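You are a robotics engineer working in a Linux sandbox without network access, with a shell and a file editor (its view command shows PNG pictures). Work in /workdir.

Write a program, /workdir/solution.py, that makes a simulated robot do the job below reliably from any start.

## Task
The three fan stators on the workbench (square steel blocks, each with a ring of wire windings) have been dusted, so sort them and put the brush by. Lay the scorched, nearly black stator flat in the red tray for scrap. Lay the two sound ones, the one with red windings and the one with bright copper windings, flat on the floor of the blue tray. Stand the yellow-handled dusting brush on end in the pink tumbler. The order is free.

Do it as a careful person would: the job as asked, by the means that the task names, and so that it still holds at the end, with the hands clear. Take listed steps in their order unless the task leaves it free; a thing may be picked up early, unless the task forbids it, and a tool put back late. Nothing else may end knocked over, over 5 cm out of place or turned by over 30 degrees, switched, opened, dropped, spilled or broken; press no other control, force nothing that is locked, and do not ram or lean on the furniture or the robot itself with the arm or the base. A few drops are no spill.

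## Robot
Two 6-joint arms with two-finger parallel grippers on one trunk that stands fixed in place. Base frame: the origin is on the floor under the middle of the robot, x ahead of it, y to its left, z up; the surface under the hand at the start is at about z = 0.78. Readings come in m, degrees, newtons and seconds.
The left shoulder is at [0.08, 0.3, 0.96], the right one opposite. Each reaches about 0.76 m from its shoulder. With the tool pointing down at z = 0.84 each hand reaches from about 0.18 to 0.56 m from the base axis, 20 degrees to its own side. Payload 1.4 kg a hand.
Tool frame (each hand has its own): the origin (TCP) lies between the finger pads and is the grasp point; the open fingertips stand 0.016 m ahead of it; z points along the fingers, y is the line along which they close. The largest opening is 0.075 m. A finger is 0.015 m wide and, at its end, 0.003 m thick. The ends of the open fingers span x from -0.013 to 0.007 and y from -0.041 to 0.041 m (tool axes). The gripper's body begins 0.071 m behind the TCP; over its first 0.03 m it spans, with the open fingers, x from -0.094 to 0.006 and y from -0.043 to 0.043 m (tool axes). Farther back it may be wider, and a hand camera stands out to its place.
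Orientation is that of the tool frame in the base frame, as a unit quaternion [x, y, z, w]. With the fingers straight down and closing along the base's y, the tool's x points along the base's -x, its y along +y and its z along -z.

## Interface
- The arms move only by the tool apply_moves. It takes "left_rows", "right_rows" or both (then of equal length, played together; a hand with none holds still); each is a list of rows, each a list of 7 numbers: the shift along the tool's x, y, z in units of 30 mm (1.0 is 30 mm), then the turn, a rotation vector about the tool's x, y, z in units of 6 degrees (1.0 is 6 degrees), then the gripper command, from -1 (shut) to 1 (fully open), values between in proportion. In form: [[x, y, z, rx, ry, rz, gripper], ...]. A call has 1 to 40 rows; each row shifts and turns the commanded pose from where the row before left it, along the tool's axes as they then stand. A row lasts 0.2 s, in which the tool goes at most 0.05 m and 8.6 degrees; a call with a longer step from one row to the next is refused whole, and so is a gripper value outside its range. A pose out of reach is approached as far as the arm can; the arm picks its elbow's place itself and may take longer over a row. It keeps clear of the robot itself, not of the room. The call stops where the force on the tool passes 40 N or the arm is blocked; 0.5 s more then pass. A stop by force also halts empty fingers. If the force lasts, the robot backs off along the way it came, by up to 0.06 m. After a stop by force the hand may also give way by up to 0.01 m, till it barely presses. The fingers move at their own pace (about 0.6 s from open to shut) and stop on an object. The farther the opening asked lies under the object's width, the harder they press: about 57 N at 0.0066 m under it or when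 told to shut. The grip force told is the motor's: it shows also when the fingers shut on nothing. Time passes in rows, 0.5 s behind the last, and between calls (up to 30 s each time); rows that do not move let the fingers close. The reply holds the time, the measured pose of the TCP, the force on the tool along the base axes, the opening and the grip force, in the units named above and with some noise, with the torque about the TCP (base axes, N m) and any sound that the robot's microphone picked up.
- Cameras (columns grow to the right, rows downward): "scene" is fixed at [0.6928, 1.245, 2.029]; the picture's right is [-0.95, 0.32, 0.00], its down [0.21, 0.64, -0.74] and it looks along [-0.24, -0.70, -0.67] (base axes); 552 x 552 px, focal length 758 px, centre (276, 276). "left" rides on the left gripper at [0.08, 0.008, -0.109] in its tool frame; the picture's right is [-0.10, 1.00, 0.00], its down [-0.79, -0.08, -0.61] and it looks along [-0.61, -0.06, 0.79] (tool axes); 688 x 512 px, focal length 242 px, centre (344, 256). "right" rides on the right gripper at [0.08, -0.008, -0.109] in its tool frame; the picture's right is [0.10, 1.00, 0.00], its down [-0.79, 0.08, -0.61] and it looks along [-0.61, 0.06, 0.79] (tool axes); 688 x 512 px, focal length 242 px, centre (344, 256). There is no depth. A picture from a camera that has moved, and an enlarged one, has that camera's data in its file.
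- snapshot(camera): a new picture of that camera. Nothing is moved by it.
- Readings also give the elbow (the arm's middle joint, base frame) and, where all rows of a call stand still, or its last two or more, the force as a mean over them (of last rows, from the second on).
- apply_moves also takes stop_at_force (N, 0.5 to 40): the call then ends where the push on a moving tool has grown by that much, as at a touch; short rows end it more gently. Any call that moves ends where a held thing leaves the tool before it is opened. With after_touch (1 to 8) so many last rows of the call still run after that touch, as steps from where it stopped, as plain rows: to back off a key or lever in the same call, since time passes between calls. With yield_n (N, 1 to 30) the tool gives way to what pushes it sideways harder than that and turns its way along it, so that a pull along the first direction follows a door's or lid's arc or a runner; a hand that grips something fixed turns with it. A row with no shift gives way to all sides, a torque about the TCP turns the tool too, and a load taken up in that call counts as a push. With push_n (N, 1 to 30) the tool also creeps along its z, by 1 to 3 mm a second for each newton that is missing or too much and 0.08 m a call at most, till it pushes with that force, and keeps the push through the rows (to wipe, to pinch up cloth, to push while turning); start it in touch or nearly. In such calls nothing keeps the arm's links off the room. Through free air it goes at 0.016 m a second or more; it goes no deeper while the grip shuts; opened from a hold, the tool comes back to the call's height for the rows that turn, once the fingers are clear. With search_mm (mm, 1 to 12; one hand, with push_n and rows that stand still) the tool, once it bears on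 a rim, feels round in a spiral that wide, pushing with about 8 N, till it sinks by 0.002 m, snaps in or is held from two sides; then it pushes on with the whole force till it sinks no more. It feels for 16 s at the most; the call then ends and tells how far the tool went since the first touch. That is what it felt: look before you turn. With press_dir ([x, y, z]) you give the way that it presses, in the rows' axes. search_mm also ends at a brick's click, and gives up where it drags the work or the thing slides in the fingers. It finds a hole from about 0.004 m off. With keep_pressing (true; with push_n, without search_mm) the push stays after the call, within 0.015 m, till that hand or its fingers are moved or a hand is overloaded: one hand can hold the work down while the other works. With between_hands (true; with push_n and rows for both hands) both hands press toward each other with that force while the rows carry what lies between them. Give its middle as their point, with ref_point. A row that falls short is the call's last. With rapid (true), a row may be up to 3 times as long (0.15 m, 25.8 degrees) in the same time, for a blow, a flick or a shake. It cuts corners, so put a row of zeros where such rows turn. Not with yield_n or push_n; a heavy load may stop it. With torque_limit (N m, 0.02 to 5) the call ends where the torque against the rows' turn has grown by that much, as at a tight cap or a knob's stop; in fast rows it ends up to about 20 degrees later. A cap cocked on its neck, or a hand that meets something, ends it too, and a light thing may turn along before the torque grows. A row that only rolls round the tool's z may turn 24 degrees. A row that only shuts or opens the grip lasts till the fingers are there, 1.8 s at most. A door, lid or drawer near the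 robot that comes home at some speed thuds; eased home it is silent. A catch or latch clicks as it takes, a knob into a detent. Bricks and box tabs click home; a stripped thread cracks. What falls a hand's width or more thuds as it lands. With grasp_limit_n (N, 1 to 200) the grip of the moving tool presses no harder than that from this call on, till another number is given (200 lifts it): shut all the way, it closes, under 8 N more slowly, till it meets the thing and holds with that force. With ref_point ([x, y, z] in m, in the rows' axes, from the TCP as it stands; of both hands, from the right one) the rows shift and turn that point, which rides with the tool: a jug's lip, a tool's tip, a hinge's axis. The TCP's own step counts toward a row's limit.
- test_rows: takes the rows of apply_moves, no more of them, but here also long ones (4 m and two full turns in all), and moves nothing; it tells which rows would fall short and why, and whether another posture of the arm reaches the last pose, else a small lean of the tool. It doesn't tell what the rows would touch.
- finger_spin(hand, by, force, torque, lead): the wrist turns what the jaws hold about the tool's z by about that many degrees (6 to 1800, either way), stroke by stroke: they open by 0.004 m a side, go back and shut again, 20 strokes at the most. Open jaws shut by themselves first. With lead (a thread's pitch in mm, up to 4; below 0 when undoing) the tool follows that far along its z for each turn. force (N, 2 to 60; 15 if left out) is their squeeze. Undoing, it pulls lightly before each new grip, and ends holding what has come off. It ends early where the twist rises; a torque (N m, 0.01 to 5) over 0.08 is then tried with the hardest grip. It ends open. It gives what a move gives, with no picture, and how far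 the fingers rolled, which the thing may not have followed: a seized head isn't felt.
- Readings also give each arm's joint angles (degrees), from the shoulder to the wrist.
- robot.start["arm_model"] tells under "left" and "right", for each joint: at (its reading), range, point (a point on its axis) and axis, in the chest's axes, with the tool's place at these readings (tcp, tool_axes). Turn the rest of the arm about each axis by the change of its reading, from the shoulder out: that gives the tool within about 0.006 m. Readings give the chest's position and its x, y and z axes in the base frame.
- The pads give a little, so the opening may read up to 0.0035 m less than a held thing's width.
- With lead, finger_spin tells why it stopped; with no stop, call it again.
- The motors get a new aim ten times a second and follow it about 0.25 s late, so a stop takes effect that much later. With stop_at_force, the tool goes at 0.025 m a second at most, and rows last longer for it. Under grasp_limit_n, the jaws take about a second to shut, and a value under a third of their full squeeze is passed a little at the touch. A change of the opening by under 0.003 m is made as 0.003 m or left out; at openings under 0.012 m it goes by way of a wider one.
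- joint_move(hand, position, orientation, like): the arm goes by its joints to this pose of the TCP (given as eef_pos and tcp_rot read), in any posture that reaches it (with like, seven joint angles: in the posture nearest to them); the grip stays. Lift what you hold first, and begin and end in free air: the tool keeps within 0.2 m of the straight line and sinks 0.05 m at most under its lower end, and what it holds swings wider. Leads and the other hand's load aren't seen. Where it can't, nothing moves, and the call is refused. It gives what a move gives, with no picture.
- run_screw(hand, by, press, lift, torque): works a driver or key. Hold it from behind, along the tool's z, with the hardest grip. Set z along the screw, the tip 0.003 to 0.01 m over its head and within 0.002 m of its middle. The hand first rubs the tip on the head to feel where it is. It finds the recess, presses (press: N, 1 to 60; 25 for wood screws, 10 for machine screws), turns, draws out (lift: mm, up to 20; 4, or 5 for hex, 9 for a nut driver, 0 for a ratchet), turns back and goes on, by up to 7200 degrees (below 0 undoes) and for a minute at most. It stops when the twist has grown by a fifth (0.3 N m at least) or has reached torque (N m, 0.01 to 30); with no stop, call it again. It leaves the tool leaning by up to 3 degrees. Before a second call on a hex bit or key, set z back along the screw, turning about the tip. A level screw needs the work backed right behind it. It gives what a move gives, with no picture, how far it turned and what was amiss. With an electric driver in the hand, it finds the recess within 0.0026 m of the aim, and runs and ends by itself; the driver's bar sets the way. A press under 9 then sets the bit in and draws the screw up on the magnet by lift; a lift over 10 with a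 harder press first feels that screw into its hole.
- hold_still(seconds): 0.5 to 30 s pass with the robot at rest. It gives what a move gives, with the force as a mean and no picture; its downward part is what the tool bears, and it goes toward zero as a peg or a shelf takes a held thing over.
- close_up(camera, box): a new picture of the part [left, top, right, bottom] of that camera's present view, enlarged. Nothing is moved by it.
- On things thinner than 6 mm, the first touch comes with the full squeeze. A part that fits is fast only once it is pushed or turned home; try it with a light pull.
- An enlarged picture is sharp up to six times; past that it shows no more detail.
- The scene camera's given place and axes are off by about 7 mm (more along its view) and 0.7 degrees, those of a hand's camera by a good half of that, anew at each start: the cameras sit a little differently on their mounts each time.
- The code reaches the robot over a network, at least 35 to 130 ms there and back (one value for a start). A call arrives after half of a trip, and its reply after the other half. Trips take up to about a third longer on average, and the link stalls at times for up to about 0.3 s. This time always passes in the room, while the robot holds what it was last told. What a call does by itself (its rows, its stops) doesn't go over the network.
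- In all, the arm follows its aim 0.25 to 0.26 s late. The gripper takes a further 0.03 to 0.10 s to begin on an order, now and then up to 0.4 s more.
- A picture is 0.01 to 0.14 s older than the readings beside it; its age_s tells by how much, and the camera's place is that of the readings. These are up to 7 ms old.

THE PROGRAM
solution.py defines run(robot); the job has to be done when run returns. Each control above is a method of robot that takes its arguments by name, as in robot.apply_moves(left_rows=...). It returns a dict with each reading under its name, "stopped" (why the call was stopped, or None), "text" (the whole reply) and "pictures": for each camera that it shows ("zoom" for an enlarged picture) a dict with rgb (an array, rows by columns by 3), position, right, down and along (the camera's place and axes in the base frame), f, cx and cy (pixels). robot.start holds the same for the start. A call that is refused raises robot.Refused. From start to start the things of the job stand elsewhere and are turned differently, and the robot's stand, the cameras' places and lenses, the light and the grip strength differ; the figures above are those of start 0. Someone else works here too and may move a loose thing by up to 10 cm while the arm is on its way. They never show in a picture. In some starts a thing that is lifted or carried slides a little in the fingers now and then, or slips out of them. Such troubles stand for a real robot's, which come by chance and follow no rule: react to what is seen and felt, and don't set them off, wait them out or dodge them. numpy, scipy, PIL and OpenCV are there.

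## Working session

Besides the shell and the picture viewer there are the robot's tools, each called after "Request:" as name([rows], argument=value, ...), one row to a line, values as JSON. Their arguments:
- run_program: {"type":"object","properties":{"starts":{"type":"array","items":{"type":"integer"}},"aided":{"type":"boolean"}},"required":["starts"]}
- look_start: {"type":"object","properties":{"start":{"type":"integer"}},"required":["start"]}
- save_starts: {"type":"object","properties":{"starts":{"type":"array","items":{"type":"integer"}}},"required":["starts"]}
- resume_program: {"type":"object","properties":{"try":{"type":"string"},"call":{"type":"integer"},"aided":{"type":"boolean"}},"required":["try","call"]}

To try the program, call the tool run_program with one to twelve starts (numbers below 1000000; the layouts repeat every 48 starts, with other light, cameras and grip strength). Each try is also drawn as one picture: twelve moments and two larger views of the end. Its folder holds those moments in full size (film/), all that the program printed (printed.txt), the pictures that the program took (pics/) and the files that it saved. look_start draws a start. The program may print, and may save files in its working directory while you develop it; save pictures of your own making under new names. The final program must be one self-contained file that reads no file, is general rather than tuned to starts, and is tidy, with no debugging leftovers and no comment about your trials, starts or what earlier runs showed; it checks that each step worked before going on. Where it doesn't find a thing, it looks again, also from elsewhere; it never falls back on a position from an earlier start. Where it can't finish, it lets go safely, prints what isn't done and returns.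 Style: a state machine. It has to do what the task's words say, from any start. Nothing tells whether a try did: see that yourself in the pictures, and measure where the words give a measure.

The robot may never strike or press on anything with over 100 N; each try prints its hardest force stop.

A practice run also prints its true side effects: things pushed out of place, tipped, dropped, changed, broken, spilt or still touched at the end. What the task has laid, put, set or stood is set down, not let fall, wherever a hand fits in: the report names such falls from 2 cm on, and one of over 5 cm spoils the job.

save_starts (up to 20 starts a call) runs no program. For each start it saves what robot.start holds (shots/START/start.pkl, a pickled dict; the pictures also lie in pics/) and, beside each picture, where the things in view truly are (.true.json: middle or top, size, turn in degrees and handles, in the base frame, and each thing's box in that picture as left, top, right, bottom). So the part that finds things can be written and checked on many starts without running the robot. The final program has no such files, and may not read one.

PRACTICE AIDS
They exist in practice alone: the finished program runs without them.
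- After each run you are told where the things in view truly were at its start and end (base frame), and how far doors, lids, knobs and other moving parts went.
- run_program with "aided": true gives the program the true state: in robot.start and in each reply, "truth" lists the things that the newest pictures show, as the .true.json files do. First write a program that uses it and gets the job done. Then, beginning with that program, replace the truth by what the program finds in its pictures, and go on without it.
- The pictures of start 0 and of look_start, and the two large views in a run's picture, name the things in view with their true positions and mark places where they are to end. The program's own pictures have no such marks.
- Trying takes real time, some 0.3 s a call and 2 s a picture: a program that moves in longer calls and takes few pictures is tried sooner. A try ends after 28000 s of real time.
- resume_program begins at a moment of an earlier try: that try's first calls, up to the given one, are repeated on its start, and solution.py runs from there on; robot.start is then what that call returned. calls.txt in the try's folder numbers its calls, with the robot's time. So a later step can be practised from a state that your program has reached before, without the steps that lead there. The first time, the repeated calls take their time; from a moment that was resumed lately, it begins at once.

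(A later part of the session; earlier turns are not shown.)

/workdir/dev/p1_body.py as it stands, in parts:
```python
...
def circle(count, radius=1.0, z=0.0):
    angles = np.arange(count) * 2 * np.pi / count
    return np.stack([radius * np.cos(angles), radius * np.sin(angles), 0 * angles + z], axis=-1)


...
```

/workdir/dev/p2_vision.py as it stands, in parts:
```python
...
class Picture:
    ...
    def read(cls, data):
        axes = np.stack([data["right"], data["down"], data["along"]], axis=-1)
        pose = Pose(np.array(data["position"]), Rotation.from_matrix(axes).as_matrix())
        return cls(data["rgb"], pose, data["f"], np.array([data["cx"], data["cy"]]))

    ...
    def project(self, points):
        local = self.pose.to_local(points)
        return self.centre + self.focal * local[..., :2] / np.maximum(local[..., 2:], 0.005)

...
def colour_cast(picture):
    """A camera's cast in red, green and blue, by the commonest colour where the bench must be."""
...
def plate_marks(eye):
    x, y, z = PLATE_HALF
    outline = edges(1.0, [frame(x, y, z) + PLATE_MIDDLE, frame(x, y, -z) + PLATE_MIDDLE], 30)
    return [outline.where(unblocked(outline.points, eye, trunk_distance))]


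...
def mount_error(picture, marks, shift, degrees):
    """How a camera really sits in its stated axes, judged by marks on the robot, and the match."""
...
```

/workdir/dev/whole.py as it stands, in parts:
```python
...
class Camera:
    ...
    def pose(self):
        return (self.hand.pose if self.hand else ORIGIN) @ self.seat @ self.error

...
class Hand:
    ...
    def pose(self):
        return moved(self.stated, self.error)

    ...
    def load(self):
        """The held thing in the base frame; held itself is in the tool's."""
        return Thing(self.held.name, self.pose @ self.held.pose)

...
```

Request:
run_program(starts=[5117,5118,5119,5120,5121,5122,5123,5124,5125,5126,5127,5128])

```text
start 5117: the program ran to its end; ended at 322 s after 285 calls; force stops 0; side effects: none; picture: runs/073_start5117/film.png
truly, at the start (base frame, m): scorched fan stator middle [0.435, 0.072, 0.802], turned 162.0 degrees; red tray top [0.413, 0.342, 0.783], turned -156.0 degrees; red fan stator middle [0.614, -0.206, 0.799], turned -14.0 degrees; blue tray top [0.395, -0.351, 0.783], turned -87.0 degrees; copper fan stator middle [0.639, -0.09, 0.804], turned 165.0 degrees; yellow dusting brush middle [0.394, -0.037, 0.785], turned -17.0 degrees; pink tumbler middle [0.552, 0.137, 0.829], turned -120.0 degrees; red tray middle [0.413, 0.342, 0.805], turned -156.0 degrees; blue tray middle [0.395, -0.351, 0.794], turned -87.0 degrees; stator bolt middle [0.567, 0.35, 0.783], turned -130.0 degrees; fan rotor middle [0.617, 0.251, 0.796], turned -70.0 degrees; fan regulator board middle [0.63, -0.375, 0.788], turned -86.0 degrees; stator bolt middle [0.635, 0.383, 0.783], turned -60.0 degrees; stator bolt middle [0.613, 0.447, 0.783], turned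 20.0 degrees; stator bolt middle [0.649, 0.475, 0.783], turned -15.0 degrees; fan capacitor middle [0.6, 0.54, 0.787], turned -30.0 degrees
truly, at the end (base frame, m): scorched fan stator middle [0.411, 0.341, 0.805], turned -157.0 degrees; red tray top [0.413, 0.342, 0.783], turned -156.0 degrees; red fan stator middle [0.394, -0.384, 0.802], turned -88.0 degrees; copper fan stator middle [0.391, -0.311, 0.806], turned 92.0 degrees; yellow dusting brush middle [0.542, 0.149, 0.863], turned 154.0 degrees; pink tumbler middle [0.552, 0.137, 0.829], turned -120.0 degrees; blue tray middle [0.395, -0.351, 0.794], turned -87.0 degrees; red tray middle [0.413, 0.342, 0.805], turned -156.0 degrees
truly, parts that move: test key slides from 0 (shut) to 2 (open) mm: -0 at the start, -0 to -0 on the way, -0 at the end; tester power key slides from 0 (shut) to 2 (open) mm: -0 at the start, -0 to -0 on the way, -0 at the end; bench scale tare button slides from 0 (shut) to 2 (open) mm: -0 at the start, -0 to -0 on the way, -0 at the end
Stopped in CARRY: Stopped('stopped in row 9 (right hand): the held thing left the tool; the commanded pose is now the measured one')
Stopped in CARRY: Stopped('stopped in row 9 (right hand): the held thing left the tool; the commanded pose is now the measured one')
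All done.

start 5118: the program ran to its end; ended at 226 s after 187 calls; force stops 0; side effects: none; picture: runs/073_start5118/film.png
truly, at the start (base frame, m): scorched fan stator middle [0.347, 0.013, 0.802], turned -172.0 degrees; red tray top [0.401, 0.204, 0.783], turned -179.0 degrees; red fan stator middle [0.51, -0.168, 0.799], turned -20.0 degrees; blue tray top [0.375, -0.316, 0.783], turned 84.0 degrees; copper fan stator middle [0.481, -0.052, 0.804], turned -43.0 degrees; yellow dusting brush middle [0.334, -0.135, 0.785], turned 149.0 degrees; pink tumbler middle [0.532, 0.108, 0.829], turned 37.0 degrees; blue tray middle [0.375, -0.316, 0.794], turned 84.0 degrees; red tray middle [0.401, 0.204, 0.805], turned -179.0 degrees; stator bolt middle [0.517, 0.35, 0.783], turned -130.0 degrees; fan rotor middle [0.567, 0.251, 0.796], turned -70.0 degrees; fan regulator board middle [0.58, -0.375, 0.788], turned -86.0 degrees; stator bolt middle [0.585, 0.383, 0.783], turned -60.0 degrees; stator bolt middle [0.563, 0.447, 0.783], turned 20.0 degrees; stator bolt middle [0.599, 0.475, 0.783], turned -15.0 degrees; fan capacitor middle [0.55, 0.54, 0.787], turned -30.0 degrees
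truly, at the end (base frame, m): scorched fan stator middle [0.397, 0.207, 0.805], turned -179.0 degrees; red tray top [0.401, 0.204, 0.783], turned -179.0 degrees; red fan stator middle [0.373, -0.36, 0.802], turned -95.0 degrees; copper fan stator middle [0.38, -0.275, 0.806], turned -96.0 degrees; yellow dusting brush middle [0.535, 0.097, 0.859], turned -116.0 degrees; pink tumbler middle [0.534, 0.11, 0.829], turned 37.0 degrees; blue tray middle [0.375, -0.316, 0.794], turned 84.0 degrees
truly, parts that move: bench scale tare button slides from 0 (shut) to 2 (open) mm: -0 at the start, -0 to -0 on the way, -0 at the end; test key slides from 0 (shut) to 2 (open) mm: -0 at the start, -0 to -0 on the way, -0 at the end; tester power key slides from 0 (shut) to 2 (open) mm: -0 at the start, -0 to -0 on the way, -0 at the end
All done.

start 5119: the program ran to its end; ended at 276 s after 251 calls; force stops 0; side effects: none; picture: runs/073_start5119/film.png
truly, at the start (base frame, m): scorched fan stator middle [0.398, 0.031, 0.802], turned 21.0 degrees; red tray top [0.43, 0.345, 0.783], turned 82.0 degrees; red fan stator middle [0.59, -0.181, 0.799], turned -152.0 degrees; blue tray top [0.427, -0.348, 0.783], turned 164.0 degrees; copper fan stator middle [0.619, -0.08, 0.804], turned -7.0 degrees; yellow dusting brush middle [0.43, -0.095, 0.785], turned -131.0 degrees; pink tumbler middle [0.498, 0.049, 0.829], turned 118.0 degrees; red tray middle [0.43, 0.345, 0.805], turned 82.0 degrees; blue tray middle [0.427, -0.348, 0.794], turned 164.0 degrees; stator bolt middle [0.567, 0.35, 0.783], turned -130.0 degrees; fan rotor middle [0.617, 0.251, 0.796], turned -70.0 degrees; fan regulator board middle [0.63, -0.375, 0.788], turned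 -86.0 degrees; fan capacitor middle [0.6, 0.54, 0.787], turned -30.0 degrees; hank of copper wire middle [0.765, -0.145, 0.786], turned -80.0 degrees; lead of the bench iron middle [0.775, -0.449, 0.786]; hank of burnt wire middle [0.795, -0.225, 0.786], turned -80.0 degrees
truly, at the end (base frame, m): scorched fan stator middle [0.433, 0.346, 0.805], turned 37.0 degrees; red tray top [0.43, 0.345, 0.783], turned 81.0 degrees; red fan stator middle [0.466, -0.36, 0.802], turned 165.0 degrees; blue tray top [0.427, -0.348, 0.783], turned 164.0 degrees; copper fan stator middle [0.402, -0.345, 0.806], turned -18.0 degrees; yellow dusting brush middle [0.527, 0.123, 0.858], turned 177.0 degrees; pink tumbler middle [0.539, 0.127, 0.829], turned 119.0 degrees; blue tray middle [0.427, -0.348, 0.794], turned 164.0 degrees; red tray middle [0.43, 0.345, 0.805], turned 81.0 degrees
truly, parts that move: test key slides from 0 (shut) to 2 (open) mm: -0 at the start, -0 to -0 on the way, -0 at the end; tester power key slides from 0 (shut) to 2 (open) mm: -0 at the start, -0 to -0 on the way, -0 at the end; station power key slides from 0 (shut) to 2 (open) mm: -0 at the start, -0 to -0 on the way, -0 at the end; bench scale tare button slides from 0 (shut) to 2 (open) mm: -0 at the start, -0 to -0 on the way, -0 at the end
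Stopped in LIFT: Stopped('stopped in row 8 (right hand): the held thing left the tool; the commanded pose is now the measured one')
All done.

start 5120: the program ran to its end; ended at 286 s after 259 calls; force stops 0; side effects: none; picture: runs/073_start5120/film.png
truly, at the start (base frame, m): scorched fan stator middle [0.466, 0.112, 0.802], turned 164.0 degrees; red tray top [0.46, 0.246, 0.783], turned -89.0 degrees; red fan stator middle [0.557, -0.215, 0.799], turned 75.0 degrees; blue tray top [0.453, -0.389, 0.783], turned 162.0 degrees; copper fan stator middle [0.514, -0.012, 0.804], turned -24.0 degrees; yellow dusting brush middle [0.424, -0.133, 0.785], turned 165.0 degrees; pink tumbler middle [0.648, -0.005, 0.829], turned -157.0 degrees; red tray middle [0.46, 0.246, 0.805], turned -89.0 degrees; blue tray middle [0.453, -0.389, 0.794], turned 162.0 degrees; stator bolt middle [0.617, 0.3, 0.783], turned -130.0 degrees; fan rotor middle [0.667, 0.201, 0.796], turned -70.0 degrees; fan regulator board middle [0.68, -0.425, 0.788], turned -86.0 degrees
truly, at the end (base frame, m): scorched fan stator middle [0.462, 0.244, 0.805], turned -179.0 degrees; red tray top [0.46, 0.246, 0.783], turned -89.0 degrees; red fan stator middle [0.492, -0.396, 0.802], turned 72.0 degrees; blue tray top [0.453, -0.389, 0.783], turned 162.0 degrees; copper fan stator middle [0.414, -0.378, 0.806], turned -111.0 degrees; yellow dusting brush middle [0.644, -0.015, 0.858], turned -140.0 degrees; pink tumbler middle [0.651, -0.004, 0.829], turned -156.0 degrees; blue tray middle [0.453, -0.389, 0.794], turned 162.0 degrees
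truly, parts that move: test key slides from 0 (shut) to 2 (open) mm: -0 at the start, -0 to -0 on the way, -0 at the end; bench scale tare button slides from 0 (shut) to 2 (open) mm: -0 at the start, -0 to -0 on the way, -0 at the end; tester power key slides from 0 (shut) to 2 (open) mm: -0 at the start, -0 to -0 on the way, -0 at the end
Stopped in LIFT: Stopped('stopped in row 2 (right hand): the held thing left the tool; the commanded pose is now the measured one')
All done.

start 5121: the program ran to its end; ended at 209 s after 185 calls; force stops 0; side effects: none; picture: runs/073_start5121/film.png
truly, at the start (base frame, m): scorched fan stator middle [0.34, 0.038, 0.802], turned 26.0 degrees; red tray top [0.395, 0.349, 0.783], turned -71.0 degrees; red fan stator middle [0.5, -0.2, 0.799], turned -21.0 degrees; blue tray top [0.317, -0.34, 0.783], turned -77.0 degrees; copper fan stator middle [0.558, -0.056, 0.804], turned 115.0 degrees; yellow dusting brush middle [0.334, -0.085, 0.785], turned -1.0 degrees; pink tumbler middle [0.435, 0.025, 0.829], turned 105.0 degrees; red tray middle [0.395, 0.349, 0.805], turned -71.0 degrees; blue tray middle [0.317, -0.34, 0.794], turned -77.0 degrees; stator bolt middle [0.517, 0.35, 0.783], turned -130.0 degrees; fan rotor middle [0.567, 0.251, 0.796], turned -70.0 degrees; fan regulator board middle [0.58, -0.375, 0.788], turned -86.0 degrees; fan capacitor middle [0.55, 0.54, 0.787], turned -30.0 degrees; hank of copper wire middle [0.715, -0.145, 0.786], turned -80.0 degrees; hank of burnt wire middle [0.745, -0.225, 0.786], turned -80.0 degrees; lead of the bench iron middle [0.725, -0.449, 0.786]
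truly, at the end (base frame, m): scorched fan stator middle [0.398, 0.349, 0.805], turned 109.0 degrees; red tray top [0.395, 0.349, 0.783], turned -71.0 degrees; red fan stator middle [0.308, -0.298, 0.802], turned 13.0 degrees; blue tray top [0.317, -0.34, 0.783], turned -77.0 degrees; copper fan stator middle [0.322, -0.379, 0.806], turned 15.0 degrees; yellow dusting brush middle [0.434, 0.044, 0.862], turned 96.0 degrees; pink tumbler middle [0.435, 0.025, 0.829], turned 105.0 degrees; blue tray middle [0.317, -0.34, 0.794], turned -77.0 degrees; red tray middle [0.395, 0.349, 0.805], turned -71.0 degrees
truly, parts that move: bench scale tare button slides from 0 (shut) to 2 (open) mm: -0 at the start, -0 to -0 on the way, -0 at the end; test key slides from 0 (shut) to 2 (open) mm: -0 at the start, -0 to -0 on the way, -0 at the end; tester power key slides from 0 (shut) to 2 (open) mm: -0 at the start, -0 to -0 on the way, -0 at the end
All done.

start 5122: the program ran to its end; ended at 199 s after 176 calls; force stops 0; side effects: none; picture: runs/073_start5122/film.png
truly, at the start (base frame, m): scorched fan stator middle [0.365, 0.092, 0.802], turned -130.0 degrees; red tray top [0.382, 0.286, 0.783], turned -58.0 degrees; red fan stator middle [0.579, -0.175, 0.799], turned 106.0 degrees; blue tray top [0.356, -0.393, 0.783], turned 110.0 degrees; copper fan stator middle [0.476, -0.135, 0.804], turned -103.0 degrees; yellow dusting brush middle [0.325, -0.064, 0.785], turned -176.0 degrees; pink tumbler middle [0.58, 0.048, 0.829], turned 75.0 degrees; red tray middle [0.382, 0.286, 0.805], turned -58.0 degrees; blue tray middle [0.356, -0.393, 0.794], turned 110.0 degrees; stator bolt middle [0.517, 0.3, 0.783], turned -130.0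 degrees; fan rotor middle [0.567, 0.201, 0.796], turned -70.0 degrees; stator bolt middle [0.563, 0.397, 0.783], turned 20.0 degrees; stator bolt middle [0.585, 0.333, 0.783], turned -60.0 degrees; fan regulator board middle [0.58, -0.425, 0.788], turned -86.0 degrees; stator bolt middle [0.599, 0.425, 0.783], turned -15.0 degrees; fan capacitor middle [0.55, 0.49, 0.787], turned -30.0 degrees
truly, at the end (base frame, m): scorched fan stator middle [0.386, 0.287, 0.805], turned -149.0 degrees; red tray top [0.382, 0.286, 0.783], turned -58.0 degrees; red fan stator middle [0.369, -0.428, 0.802], turned 21.0 degrees; copper fan stator middle [0.339, -0.357, 0.806], turned 110.0 degrees; yellow dusting brush middle [0.571, 0.056, 0.859], turned 170.0 degrees; pink tumbler middle [0.581, 0.047, 0.829], turned 75.0 degrees; blue tray middle [0.356, -0.393, 0.794], turned 110.0 degrees; red tray middle [0.382, 0.286, 0.805], turned -58.0 degrees
truly, parts that move: bench scale tare button slides from 0 (shut) to 2 (open) mm: -0 at the start, -0 to -0 on the way, -0 at the end; test key slides from 0 (shut) to 2 (open) mm: -0 at the start, -0 to -0 on the way, -0 at the end; tester power key slides from 0 (shut) to 2 (open) mm: -0 at the start, -0 to -0 on the way, -0 at the end; bottom right small parts cabinet drawer slides from 0 (shut) to 125 (open) mm: 0 at the start, 0 to 0 on the way, 0 at the end; third right small parts cabinet drawer slides from 0 (shut) to 125 (open) mm: 0 at the start, 0 to 0 on the way, 0 at the end
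All done.

start 5123: the program ran to its end; ended at 206 s after 172 calls; force stops 0; side effects: none; picture: runs/073_start5123/film.png
truly, at the start (base frame, m): scorched fan stator middle [0.422, 0.073, 0.802], turned 166.0 degrees; red tray top [0.498, 0.354, 0.783], turned -137.0 degrees; red fan stator middle [0.616, -0.17, 0.799], turned 66.0 degrees; blue tray top [0.429, -0.262, 0.783], turned -82.0 degrees; copper fan stator middle [0.63, -0.053, 0.804], turned 30.0 degrees; yellow dusting brush middle [0.452, -0.056, 0.785], turned 65.0 degrees; pink tumbler middle [0.608, 0.128, 0.829], turned -59.0 degrees; blue tray middle [0.429, -0.262, 0.794], turned -82.0 degrees; red tray middle [0.498, 0.354, 0.805], turned -137.0 degrees; stator bolt middle [0.617, 0.35, 0.783], turned -130.0 degrees; fan rotor middle [0.667, 0.251, 0.796], turned -70.0 degrees; fan regulator board middle [0.68, -0.375, 0.788], turned -86.0 degrees; fan capacitor middle [0.65, 0.54, 0.787], turned -30.0 degrees
truly, at the end (base frame, m): scorched fan stator middle [0.501, 0.352, 0.805], turned -137.0 degrees; red tray top [0.498, 0.354, 0.783], turned -137.0 degrees; red fan stator middle [0.431, -0.3, 0.802], turned 9.0 degrees; blue tray top [0.429, -0.262, 0.783], turned -82.0 degrees; copper fan stator middle [0.421, -0.221, 0.806], turned -66.0 degrees; yellow dusting brush middle [0.616, 0.137, 0.858], turned 55.0 degrees; pink tumbler middle [0.609, 0.129, 0.829], turned -60.0 degrees; red tray middle [0.498, 0.354, 0.805], turned -137.0 degrees
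truly, parts that move: test key slides from 0 (shut) to 2 (open) mm: -0 at the start, -0 to -0 on the way, -0 at the end; tester power key slides from 0 (shut) to 2 (open) mm: -0 at the start, -0 to -0 on the way, -0 at the end; bench scale tare button slides from 0 (shut) to 2 (open) mm: -0 at the start, -0 to -0 on the way, -0 at the end
All done.

start 5124: the program ran to its end; ended at 232 s after 213 calls; force stops 0; side effects: none; picture: runs/073_start5124/film.png
truly, at the start (base frame, m): scorched fan stator middle [0.334, 0.072, 0.802], turned -120.0 degrees; red tray top [0.403, 0.404, 0.783], turned 4.0 degrees; red fan stator middle [0.615, -0.089, 0.799], turned 178.0 degrees; blue tray top [0.425, -0.204, 0.783], turned 58.0 degrees; copper fan stator middle [0.586, 0.017, 0.804], turned -15.0 degrees; yellow dusting brush middle [0.49, 0.028, 0.785], turned 87.0 degrees; pink tumbler middle [0.564, 0.171, 0.829], turned 132.0 degrees; red tray middle [0.403, 0.404, 0.805], turned 4.0 degrees; blue tray middle [0.425, -0.204, 0.794], turned 58.0 degrees; stator bolt middle [0.567, 0.4, 0.783], turned -130.0 degrees; fan rotor middle [0.617, 0.301, 0.796], turned -70.0 degrees; fan regulator board middle [0.63, -0.325, 0.788], turned -86.0 degrees; fan capacitor middle [0.6, 0.59, 0.787], turned -30.0 degrees; lead of the bench iron middle [0.775, -0.399, 0.786]; hank of burnt wire middle [0.795, -0.175, 0.786], turned -80.0 degrees; hank of copper wire middle [0.765, -0.095, 0.786], turned -80.0 degrees
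truly, at the end (base frame, m): scorched fan stator middle [0.399, 0.408, 0.805], turned -88.0 degrees; red tray top [0.403, 0.404, 0.783], turned 4.0 degrees; red fan stator middle [0.45, -0.168, 0.802], turned -122.0 degrees; blue tray top [0.425, -0.204, 0.783], turned 58.0 degrees; copper fan stator middle [0.388, -0.229, 0.806], turned -32.0 degrees; yellow dusting brush middle [0.553, 0.166, 0.858], turned -139.0 degrees; pink tumbler middle [0.564, 0.171, 0.829], turned 132.0 degrees; red tray middle [0.403, 0.404, 0.805], turned 4.0 degrees
truly, parts that move: test key slides from 0 (shut) to 2 (open) mm: -0 at the start, -0 to -0 on the way, -0 at the end; tester power key slides from 0 (shut) to 2 (open) mm: -0 at the start, -0 to -0 on the way, -0 at the end; bench scale tare button slides from 0 (shut) to 2 (open) mm: -0 at the start, -0 to -0 on the way, -0 at the end
All done.

start 5125: the program ran to its end; ended at 383 s after 335 calls; force stops 0; side effects: none; picture: runs/073_start5125/film.png
truly, at the start (base frame, m): scorched fan stator middle [0.435, 0.163, 0.802], turned 13.0 degrees; red tray top [0.492, 0.326, 0.783], turned 38.0 degrees; red fan stator middle [0.685, -0.065, 0.799], turned 52.0 degrees; blue tray top [0.502, -0.17, 0.783], turned -27.0 degrees; copper fan stator middle [0.653, 0.08, 0.804], turned -10.0 degrees; yellow dusting brush middle [0.476, 0.089, 0.785], turned -177.0 degrees; pink tumbler middle [0.671, 0.177, 0.829], turned 171.0 degrees; red tray middle [0.492, 0.326, 0.805], turned 38.0 degrees; blue tray middle [0.502, -0.17, 0.794], turned -27.0 degrees; stator bolt middle [0.667, 0.45, 0.783], turned -130.0 degrees; fan rotor middle [0.717, 0.351, 0.796], turned -70.0 degrees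; fan regulator board middle [0.73, -0.275, 0.788], turned -86.0 degrees; stator bolt middle [0.735, 0.483, 0.783], turned -60.0 degrees; stator bolt middle [0.713, 0.547, 0.783], turned 20.0 degrees
truly, at the end (base frame, m): scorched fan stator middle [0.489, 0.321, 0.805], turned 38.0 degrees; red fan stator middle [0.538, -0.193, 0.802], turned -25.0 degrees; blue tray top [0.502, -0.17, 0.783], turned -27.0 degrees; copper fan stator middle [0.468, -0.15, 0.806], turned -27.0 degrees; yellow dusting brush middle [0.655, 0.173, 0.862], turned -168.0 degrees; pink tumbler middle [0.673, 0.177, 0.829], turned 171.0 degrees
truly, parts that move: test key slides from 0 (shut) to 2 (open) mm: -0 at the start, -0 to -0 on the way, -0 at the end; tester power key slides from 0 (shut) to 2 (open) mm: -0 at the start, -0 to -0 on the way, -0 at the end; bench scale tare button slides from 0 (shut) to 2 (open) mm: -0 at the start, -0 to -0 on the way, -0 at the end
All done.

start 5126: the program ran to its end; ended at 238 s after 223 calls; force stops 0; side effects: none; picture: runs/073_start5126/film.png
truly, at the start (base frame, m): scorched fan stator middle [0.424, 0.045, 0.802], turned 115.0 degrees; red tray top [0.393, 0.238, 0.783], turned 43.0 degrees; red fan stator middle [0.593, -0.212, 0.799], turned 102.0 degrees; blue tray top [0.385, -0.272, 0.783], turned -131.0 degrees; copper fan stator middle [0.562, -0.091, 0.804], turned -20.0 degrees; yellow dusting brush middle [0.36, -0.085, 0.785], turned 175.0 degrees; pink tumbler middle [0.648, 0.043, 0.829], turned 130.0 degrees; blue tray middle [0.385, -0.272, 0.794], turned -131.0 degrees; red tray middle [0.393, 0.238, 0.805], turned 43.0 degrees; stator bolt middle [0.567, 0.3, 0.783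], turned -130.0 degrees; fan rotor middle [0.617, 0.201, 0.796], turned -70.0 degrees; stator bolt middle [0.635, 0.333, 0.783], turned -60.0 degrees; fan regulator board middle [0.63, -0.425, 0.788], turned -86.0 degrees; fan capacitor middle [0.6, 0.49, 0.787], turned -30.0 degrees; hank of copper wire middle [0.765, -0.195, 0.786], turned -80.0 degrees; hank of burnt wire middle [0.795, -0.275, 0.786], turned -80.0 degrees
truly, at the end (base frame, m): scorched fan stator middle [0.392, 0.246, 0.805], turned 133.0 degrees; red tray top [0.393, 0.238, 0.783], turned 43.0 degrees; red fan stator middle [0.416, -0.242, 0.802], turned 137.0 degrees; copper fan stator middle [0.361, -0.299, 0.806], turned 47.0 degrees; yellow dusting brush middle [0.636, 0.045, 0.858], turned -168.0 degrees; pink tumbler middle [0.648, 0.043, 0.829], turned 129.0 degrees
truly, parts that move: test key slides from 0 (shut) to 2 (open) mm: -0 at the start, -0 to -0 on the way, -0 at the end; bench scale tare button slides from 0 (shut) to 2 (open) mm: -0 at the start, -0 to -0 on the way, -0 at the end; tester power key slides from 0 (shut) to 2 (open) mm: -0 at the start, -0 to -0 on the way, -0 at the end; bottom right small parts cabinet drawer slides from 0 (shut) to 125 (open) mm: 0 at the start, 0 to 0 on the way, 0 at the end; third right small parts cabinet drawer slides from 0 (shut) to 125 (open) mm: 0 at the start, 0 to 0 on the way, 0 at the end; second right small parts cabinet drawer slides from 0 (shut) to 125 (open) mm: 0 at the start, 0 to 0 on the way, 0 at the end
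All done.

start 5127: the program ran to its end; ended at 327 s after 294 calls; force stops 0; side effects: none; picture: runs/073_start5127/film.png
truly, at the start (base frame, m): scorched fan stator middle [0.388, 0.068, 0.802], turned 141.0 degrees; red tray top [0.426, 0.353, 0.783], turned -26.0 degrees; red fan stator middle [0.648, -0.136, 0.799], turned 24.0 degrees; blue tray top [0.459, -0.293, 0.783], turned 45.0 degrees; copper fan stator middle [0.606, -0.025, 0.804], turned -71.0 degrees; yellow dusting brush middle [0.53, -0.031, 0.785], turned -90.0 degrees; pink tumbler middle [0.54, 0.203, 0.829], turned -95.0 degrees; red tray middle [0.426, 0.353, 0.805], turned -26.0 degrees; blue tray middle [0.459, -0.293, 0.794], turned 45.0 degrees; stator bolt middle [0.617, 0.4, 0.783], turned -130.0 degrees; fan rotor middle [0.667, 0.301, 0.796], turned -70.0 degrees; fan regulator board middle [0.68, -0.325, 0.788], turned -86.0 degrees; fan capacitor middle [0.65, 0.59, 0.787], turned -30.0 degrees
truly, at the end (base frame, m): scorched fan stator middle [0.43, 0.351, 0.805], turned 153.0 degrees; red tray top [0.426, 0.353, 0.783], turned -27.0 degrees; red fan stator middle [0.489, -0.265, 0.802], turned 135.0 degrees; blue tray top [0.459, -0.293, 0.783], turned 45.0 degrees; copper fan stator middle [0.425, -0.32, 0.806], turned -46.0 degrees; yellow dusting brush middle [0.534, 0.186, 0.862], turned -111.0 degrees; pink tumbler middle [0.54, 0.203, 0.829], turned -95.0 degrees; red tray middle [0.426, 0.353, 0.805], turned -27.0 degrees
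truly, parts that move: test key slides from 0 (shut) to 2 (open) mm: -0 at the start, -0 to -0 on the way, -0 at the end; tester power key slides from 0 (shut) to 2 (open) mm: -0 at the start, -0 to -0 on the way, -0 at the end; bench scale tare button slides from 0 (shut) to 2 (open) mm: -0 at the start, -0 to -0 on the way, -0 at the end
All done.

start 5128: the program ran to its end; ended at 808 s after 536 calls; force stops 0; side effects: none; picture: runs/073_start5128/film.png
truly, at the start (base frame, m): scorched fan stator middle [0.337, 0.109, 0.802], turned -10.0 degrees; red tray top [0.397, 0.251, 0.783], turned -97.0 degrees; red fan stator middle [0.561, -0.154, 0.799], turned 113.0 degrees; blue tray top [0.379, -0.329, 0.783], turned -106.0 degrees; copper fan stator middle [0.491, 0.03, 0.804], turned 89.0 degrees; yellow dusting brush middle [0.416, -0.072, 0.785], turned -175.0 degrees; pink tumbler middle [0.586, 0.117, 0.829], turned -121.0 degrees; blue tray middle [0.379, -0.329, 0.794], turned -106.0 degrees; red tray middle [0.397, 0.251, 0.805], turned -97.0 degrees; stator bolt middle [0.567, 0.35, 0.783], turned -130.0 degrees; fan rotor middle [0.617, 0.251, 0.796], turned -70.0 degrees; fan regulator board middle [0.63, -0.375, 0.788], turned -86.0 degrees; stator bolt middle [0.635, 0.383, 0.783], turned -60.0 degrees; fan capacitor middle [0.6, 0.54, 0.787], turned -30.0 degrees; hank of copper wire middle [0.765, -0.145, 0.786], turned -80.0 degrees; lead of the bench iron middle [0.775, -0.449, 0.786]
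truly, at the end (base frame, m): scorched fan stator middle [0.337, 0.109, 0.802], turned -10.0 degrees; red tray top [0.397, 0.251, 0.783], turned -97.0 degrees; red fan stator middle [0.561, -0.154, 0.799], turned 113.0 degrees; blue tray top [0.379, -0.329, 0.783], turned -106.0 degrees; copper fan stator middle [0.491, 0.03, 0.804], turned 89.0 degrees; yellow dusting brush middle [0.416, -0.072, 0.785], turned -175.0 degrees; pink tumbler middle [0.586, 0.117, 0.829], turned -121.0 degrees; blue tray middle [0.379, -0.329, 0.794], turned -106.0 degrees
truly, parts that move: test key slides from 0 (shut) to 2 (open) mm: -0 at the start, -0 to -0 on the way, -0 at the end; tester power key slides from 0 (shut) to 2 (open) mm: -0 at the start, -0 to -0 on the way, -0 at the end; bench scale tare button slides from 0 (shut) to 2 (open) mm: -0 at the start, -0 to -0 on the way, -0 at the end
Not done: the scorched stator is not in the red tray; the red stator is not in the blue tray; the copper stator is not in the blue tray; the brush is not in the tumbler
```

View /workdir/runs/073_start5128/film.png

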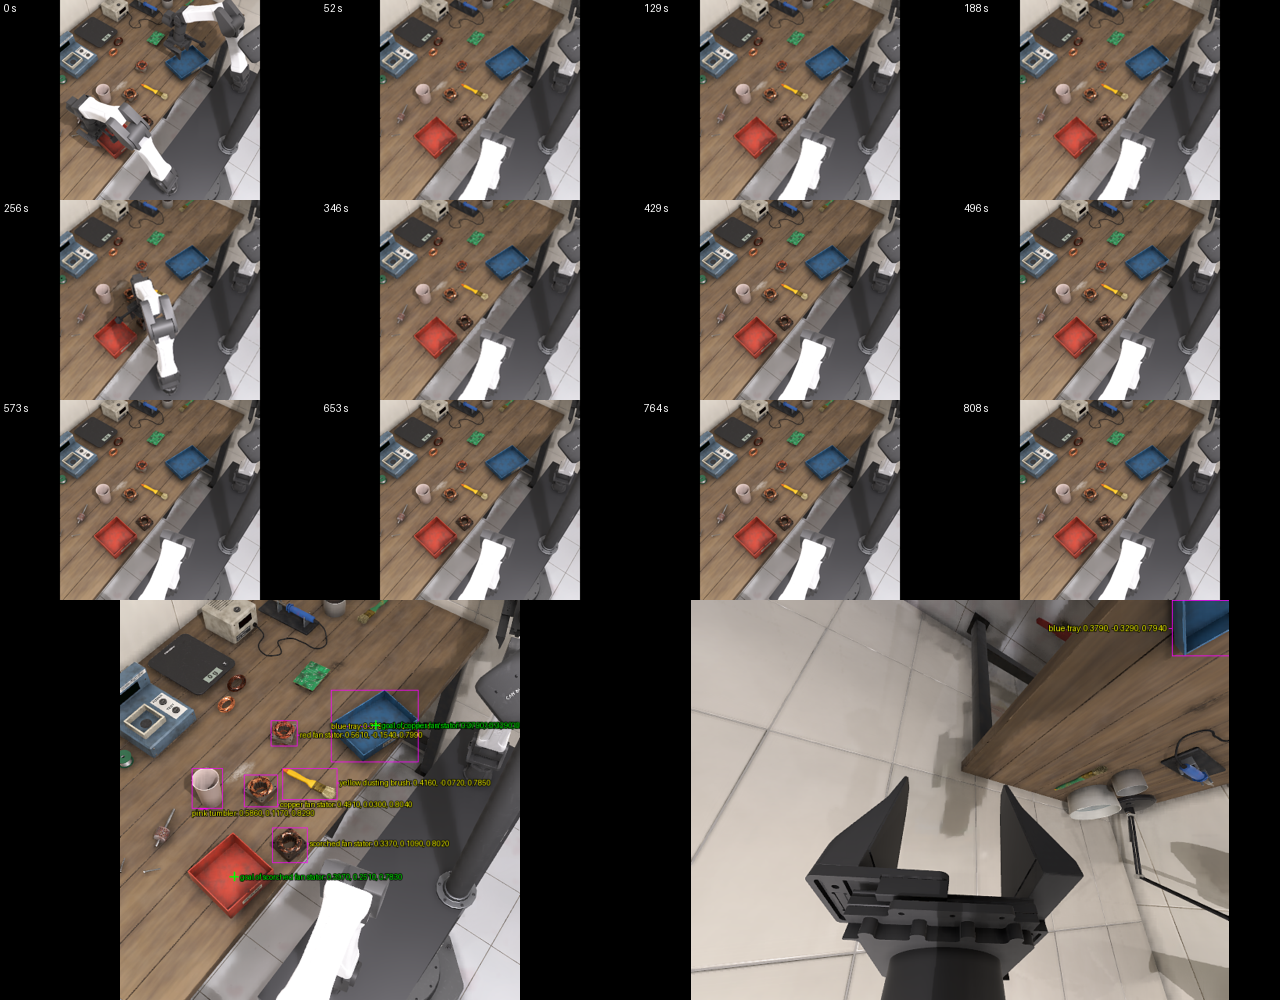

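```bash
cd /workdir/runs/073_start5128; ls pics | grep png | sed 's/.png//;s/_zoom//' | tr '\n' ' ' | cut -c1-600; echo; awk '{printf "%s:%s ", $1,substr($4,1,1)}' calls.txt | cut -c1-500
```

```text
000_left 000_right 000_scene 006_scene 007_scene 008 009 010 011 012 013 014 015 018_left 020 024_scene 025 026 027 028 029 030 031 034_right 036 040_scene 041 042 043 044 045 046 047 051 055_scene 056 057 058 059 060 061 062 066 070_scene 071 072 073 074 075 076 077 081 085_scene 086 087 088 089 090 091 092 096 100_scene 101 102 103 104 105 106 107 111 115_scene 116 117 118 119 120 121 122 126 129_scene 130 131 132 133 134 135 136 140 144_scene 145 146 147 148 149 150 151 154 158_scene 159 160 161 162 163 164 165 169 172_scene 173 174 175 176 177 178 179 182 186_scene 187 188 189 190 191 192 

1:a 2:a 3:a 4:a 5:s 6:s 7:c 8:c 9:c 10:c 11:c 12:c 13:c 14:c 15:a 16:s 17:a 18:c 19:a 20:a 21:s 22:c 23:c 24:c 25:c 26:c 27:c 28:c 29:a 30:s 31:a 32:c 33:a 34:a 35:s 36:c 37:c 38:c 39:c 40:c 41:c 42:c 43:a 44:a 45:c 46:a 47:a 48:s 49:c 50:c 51:c 52:c 53:c 54:c 55:c 56:a 57:a 58:c 59:a 60:a 61:s 62:c 63:c 64:c 65:c 66:c 67:c 68:c 69:a 70:a 71:c 72:a 73:a 74:s 75:c 76:c 77:c 78:c 79:c 80:c 81:c 82:a 83:a 84:c 85:a 86:a 87:s 88:c 89:c 90:c 91:c 92:c 93:c 94:c 95:a 96:a 97:c 98:a 99:a 100:s 101:c 10
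```

```bash
cd /workdir/dev; grep -n "def plate_marks" -A16 p2_vision.py; grep -n "def mount_error" -A24 p2_vision.py; grep -n "def maximise" -A22 p1_body.py; cat > t85.py <<'E'
import json,cv2,numpy as np,whole as W,sys
from dataclasses import replace
d='/workdir/runs/073_start5128/pics/'
def pic(n):
    j=json.load(open(d+n+'.json'));j['rgb']=cv2.imread(d+n+'.png')[...,::-1].copy();return W.Picture.read(j)
cast=W.colour_cast(pic('000_scene'))
P=pic('006_scene');P=replace(P,rgb=(P.rgb.astype(np.float32)+8)/cast-8)
marks=W.plate_marks(P.pose.p)
for k in range(3):
    e,m=W.mount_error(P,marks,0.007,0.5);print(round(m,2),(e.p*1e3).round(),np.degrees(W.Rotation.from_matrix(e.R).as_rotvec()).round(2))
im=cv2.resize(cv2.imread(d+'006_scene.png'),None,fx=1.6,fy=1.6)
T=np.array([[0.337,0.109,0.802],[0.561,-0.154,0.799],[0.491,0.03,0.804],[0.416,-0.072,0.785],[0.586,0.117,0.829],[0.379,-0.329,0.794],[0.397,0.251,0.805]])
for Q,c in((P,(0,255,0)),(replace(P,pose=P.pose@e),(0,0,255))):
    for p in np.concatenate([k.points.reshape(-1,3) for k in marks]+[T]):
        cv2.circle(im,tuple((Q.project(p)*1.6).astype(int).tolist()),2,c,-1)
cv2.imwrite('/workdir/view/cal.png',im)
E
python3 t85.py
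```

```text
342:def plate_marks(eye):
343-    x, y, z = PLATE_HALF
344-    outline = edges(1.0, [frame(x, y, z) + PLATE_MIDDLE, frame(x, y, -z) + PLATE_MIDDLE], 30)
345-    return [outline.where(unblocked(outline.points, eye, trunk_distance))]
346-
347-
348-def finger_marks(tool, gap):
349-    finger = FINGER_OUTLINE + [0, (gap - FULL_GAP) / 2, 0]
350-    flesh = finger[[1, 4]].mean(axis=0) + np.outer(np.linspace(0, 0.8, 8),
351-                                                   finger[[0, 5]].mean(axis=0) - finger[1])
352-    sides = ([1, -1, 1], [1, 1, 1])
353-    return [edges(1.0, [tool.to_world(finger * side) for side in sides], 10),
354-            Mark("grey", 0.3, tool.to_world(np.concatenate([flesh * side for side in sides])))]
355-
356-
357-def mount_error(picture, marks, shift, degrees):
358-    """How a camera really sits in its stated axes, judged by marks on the robot, and the match."""
357:def mount_error(picture, marks, shift, degrees):
358-    """How a camera really sits in its stated axes, judged by marks on the robot, and the match."""
359-    view = View(picture, norm(marks[0].points.mean(axis=0) - picture.pose.p))
360-    marks = [mark.where(view.shows(mark.points)) for mark in marks]
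361-    if not all(len(mark.points) for mark in marks):
362-        return ORIGIN, 0.0
363-    likely = np.repeat([shift, np.radians(degrees)], 3)
364-
365-    def worth(changes, pixels):
366-        seeming = picture.pose @ moved(ORIGIN, changes).inverse() @ picture.pose.inverse()
367-        return view.match(marks, seeming, pixels / view.mm) - 0.003 * norm(changes / likely) ** 2
368-
369-    change, match = np.zeros(6), 0.0
370-    for pixels, widening in ((3.0, 1.5), (1.0, 0.5), (0.4, 0.2)):
371-        change, match = maximise(lambda c: worth(c, pixels), change, likely * widening, 6, 300)
372-    return moved(ORIGIN, change), match
373-
374-
375-def spots(view, name, count, decoy=None):
376-    """The places over the bench that look most like a thing from afar, best first.
377-
378-    A decoy is a tray whose walls look alike and are left out.
379-    """
380-    feature, width = LOOKS["stator" if name in STATORS else name]
381-    x, y = np.meshgrid(np.arange(-0.15, 0.9, 0.01), np.arange(-0.7, 0.7, 0.01))
147:def maximise(worth, start, spread, rounds, count=100):
148-    """Evolution strategy: the best of some rounds of trials spread about a start."""
149-    rng = np.random.default_rng(0)
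150-    mean, shape = np.array(start, float), np.diag(spread)
151-    best, best_worth = mean, -np.inf
152-    for _ in range(rounds):
153-        trials = mean + rng.normal(size=(count, len(shape))) @ shape
154-        trials[0], trials[1] = best, mean
155-        values = worth(trials)
156-        elite = trials[np.argsort(-values)[:count // 7]]
157-        best, best_worth = elite[0], values.max()
158-        shape = (elite - 0.5 * (mean + elite.mean(axis=0))) / np.sqrt(len(elite))
159-        mean = elite.mean(axis=0)
160-    return best, best_worth
161-
162-
163-def tool_axes(heading, lean):
164-    """Fingers down, then leaning away from the camera towards the heading (degrees)."""
165-    return about(2, heading) @ about(1, 180.0 - np.asarray(lean))
166-
167-
168-@dataclass
169-class Thing:
0.56 [-2.  5. -0.] [-0.87 -0.57  0.4 ]
0.56 [-2.  5. -0.] [-0.87 -0.57  0.4 ]
0.56 [-2.  5. -0.] [-0.87 -0.57  0.4 ]
```

View /workdir/view/cal.png

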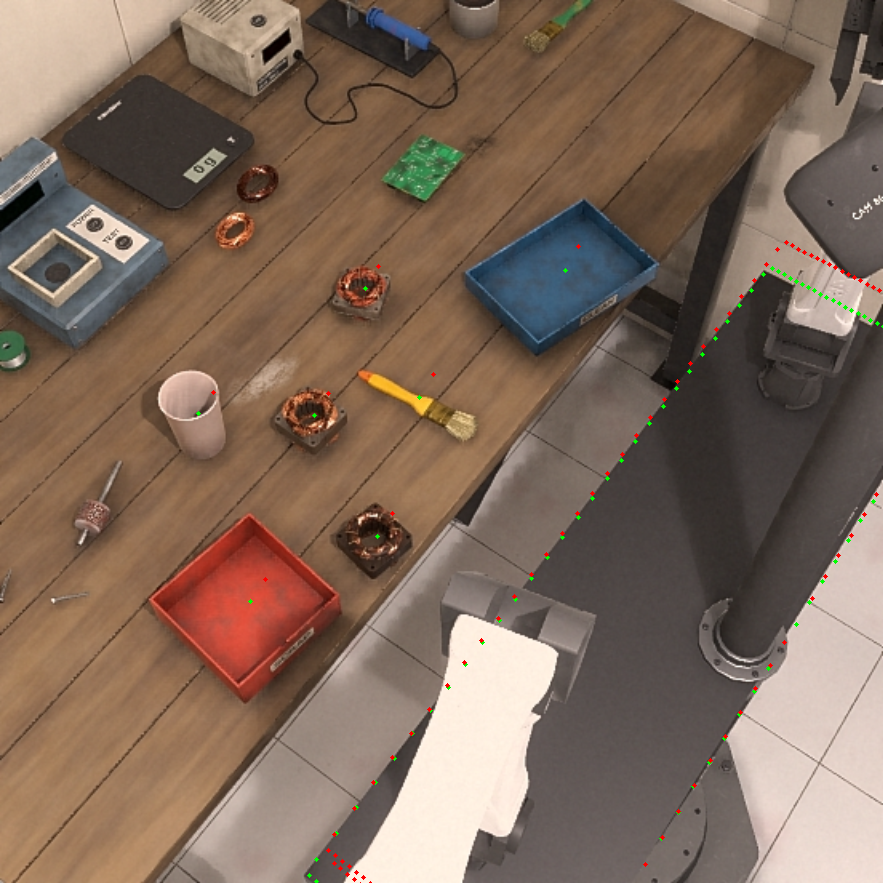

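```bash
cd /workdir/dev; grep -n "PLATE_\|POST\|COLUMN" p*_*.py; grep -n "def trunk_distance" -A10 p1_body.py; grep -n "def sight_room" -A12 p1_body.py; grep -n "def unblocked" -A10 p*_*.py | cut -d- -f3-; grep -n "    def balls" -A14 p1_body.py | tail -32; grep -n "def hand_balls" -A8 p1_body.py; sed -n 150,189p p2_vision.py; grep -n "def circle" -A5 p1_body.py
```

```text
p1_body.py:39:PLATE_MIDDLE = np.array([0.041, 0.0, 0.825])
p1_body.py:40:PLATE_HALF = np.array([0.121, 0.4335, 0.030])
p1_body.py:361:    plate = box_distance(points - PLATE_MIDDLE, PLATE_HALF)
p2_vision.py:343:    x, y, z = PLATE_HALF
p2_vision.py:344:    outline = edges(1.0, [frame(x, y, z) + PLATE_MIDDLE, frame(x, y, -z) + PLATE_MIDDLE], 30)
p2_vision.py:393:    peaks[box_distance(points - PLATE_MIDDLE, PLATE_HALF[:2]) < 0] = 0
358:def trunk_distance(points):
359-    """Distance from the mast, the plate that bears the arms and their feet on it."""
360-    mast = norm(points[..., :2] - [-0.04, 0]) - 0.04
361-    plate = box_distance(points - PLATE_MIDDLE, PLATE_HALF)
362-    return np.minimum(np.minimum(mast, plate), feet_distance(points))
363-
364-
365-def lowest(balls):
366-    return (balls[..., 2] - balls[..., 3]).min(axis=-1)
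367-
368-
378:def sight_room(points, eye, balls):
379-    """How far the line from each point to the eye stays outside a set of balls."""
380-    rays = unit(eye - points)[..., None, :]
381-    offsets = balls[..., None, :, :3] - points[..., None, :]
382-    nearest = np.maximum(dot(offsets, rays), 0)[..., None] * rays
383-    return (norm(offsets - nearest) - balls[..., None, :, 3]).min(axis=-1)
p2_vision.py:184:def unblocked(points, eye, distance, first=0.003, last=0.07):
    """Which points have a ray to the eye that is free over a stretch of it."""
    steps = np.minimum(np.arange(first, last, 0.0035), norm(eye - points)[:, None])[..., None]
    return distance(points[:, None] + unit(eye - points)[:, None] * steps).min(axis=1) > 0


def stator_marks(half, eye):
    side, wire, coil = half[0], 0.0062, 0.0232
    face, crown = half[2] - 2 * wire, half[2] - wire

    def solid(p):
192:    def balls(self):
193-        """Balls (x, y, z, radius) in the thing's own frame that stand for its outside."""
194-        if self.kind == "brush":
195-            x = np.linspace(-0.0755, 0.0755, 9)
196-            return np.stack([x, 0 * x, 0 * x, 0 * x + 0.005], axis=-1)
197-        side, ring = self.half[0] - 0.009, self.half[2] - 0.009
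198-        centres = [frame(side, side, 0)[:4], circle(8, side, ring), circle(8, side, -ring)]
199-        return np.insert(np.concatenate(centres), 3, 0.009, axis=1)
200-
201-    @property
202-    def bottom(self):
203-        """The height of its lowest point."""
204-        return lowest(carried(self.pose, self.balls())) if self.name in GOALS else (
205-            self.pose.p[..., 2] - self.half[2])
206-
--
340:    def balls(self, q, gap):
341-        """Balls in the base frame: fingers, palm, camera, forearm, one on the upper arm, wrist."""
342-        tool, links = self.links(q)
343-        return np.concatenate([carried(tool, self.hand_balls(gap)), links], axis=-2)
344-
345-
346-def carried(pose, balls):
347-    """Balls given in a moving frame, at that frame's poses."""
348-    centres = pose.to_world(balls[:, :3])
349-    radii = np.broadcast_to(balls[:, 3:], centres.shape[:-1] + (1,))
350-    return np.concatenate([centres, radii], axis=-1)
351-
352-
353-def feet_distance(points):
354-    """Distance from the posts on which the arms stand."""
335:    def hand_balls(self, gap):
336-        x, z, r = self.FINGER.T
337-        fingers = [np.stack([x, sign * (gap / 2 + r), z, r], axis=-1) for sign in (-1, 1)]
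338-        return np.concatenate(fingers + [self.PALM])
339-
340-    def balls(self, q, gap):
341-        """Balls in the base frame: fingers, palm, camera, forearm, one on the upper arm, wrist."""
342-        tool, links = self.links(q)
343-        return np.concatenate([carried(tool, self.hand_balls(gap)), links], axis=-2)
            pixels = self.picture.project(poses.to_world(mark.points))
            if mark.feature == "edge":
                ahead = self.picture.project(poses.to_world(mark.points + 0.001 * mark.along))
                u, v = np.moveaxis(ahead - pixels, -1, 0)
                values = ((v * v - u * u) * self.sample("edge cos", pixels, haze)
                          - 2 * u * v * self.sample("edge sin", pixels, haze)) / (u * u + v * v + 1e-9)
            else:
                values = self.sample(mark.feature, pixels, haze)
            total += mark.weight * values.mean(axis=-1)
        return total


@dataclass
class Mark:
    """Points of a thing at which a feature shows, or with a negative weight must not."""
    feature: str
    weight: float
    points: np.ndarray
    along: np.ndarray = None

    def where(self, keep):
        along = None if self.along is None else self.along[keep]
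        return Mark(self.feature, self.weight, self.points[keep], along)


def edges(weight, lines, count):
    """An edge mark with count points on each piece of some lines of corners."""
    starts = np.concatenate([line[:-1] for line in lines])
    steps = np.concatenate([np.diff(line, axis=0) for line in lines])
    shares = (np.arange(count)[:, None, None] + 0.5) / count
    return Mark("edge", weight, (starts + shares * steps).reshape(-1, 3),
                np.tile(unit(steps), (count, 1)))


def unblocked(points, eye, distance, first=0.003, last=0.07):
    """Which points have a ray to the eye that is free over a stretch of it."""
    steps = np.minimum(np.arange(first, last, 0.0035), norm(eye - points)[:, None])[..., None]
    return distance(points[:, None] + unit(eye - points)[:, None] * steps).min(axis=1) > 0


80:def circle(count, radius=1.0, z=0.0):
81-    angles = np.arange(count) * 2 * np.pi / count
82-    return np.stack([radius * np.cos(angles), radius * np.sin(angles), 0 * angles + z], axis=-1)
83-
84-
85-def frame(x, y, z):
```

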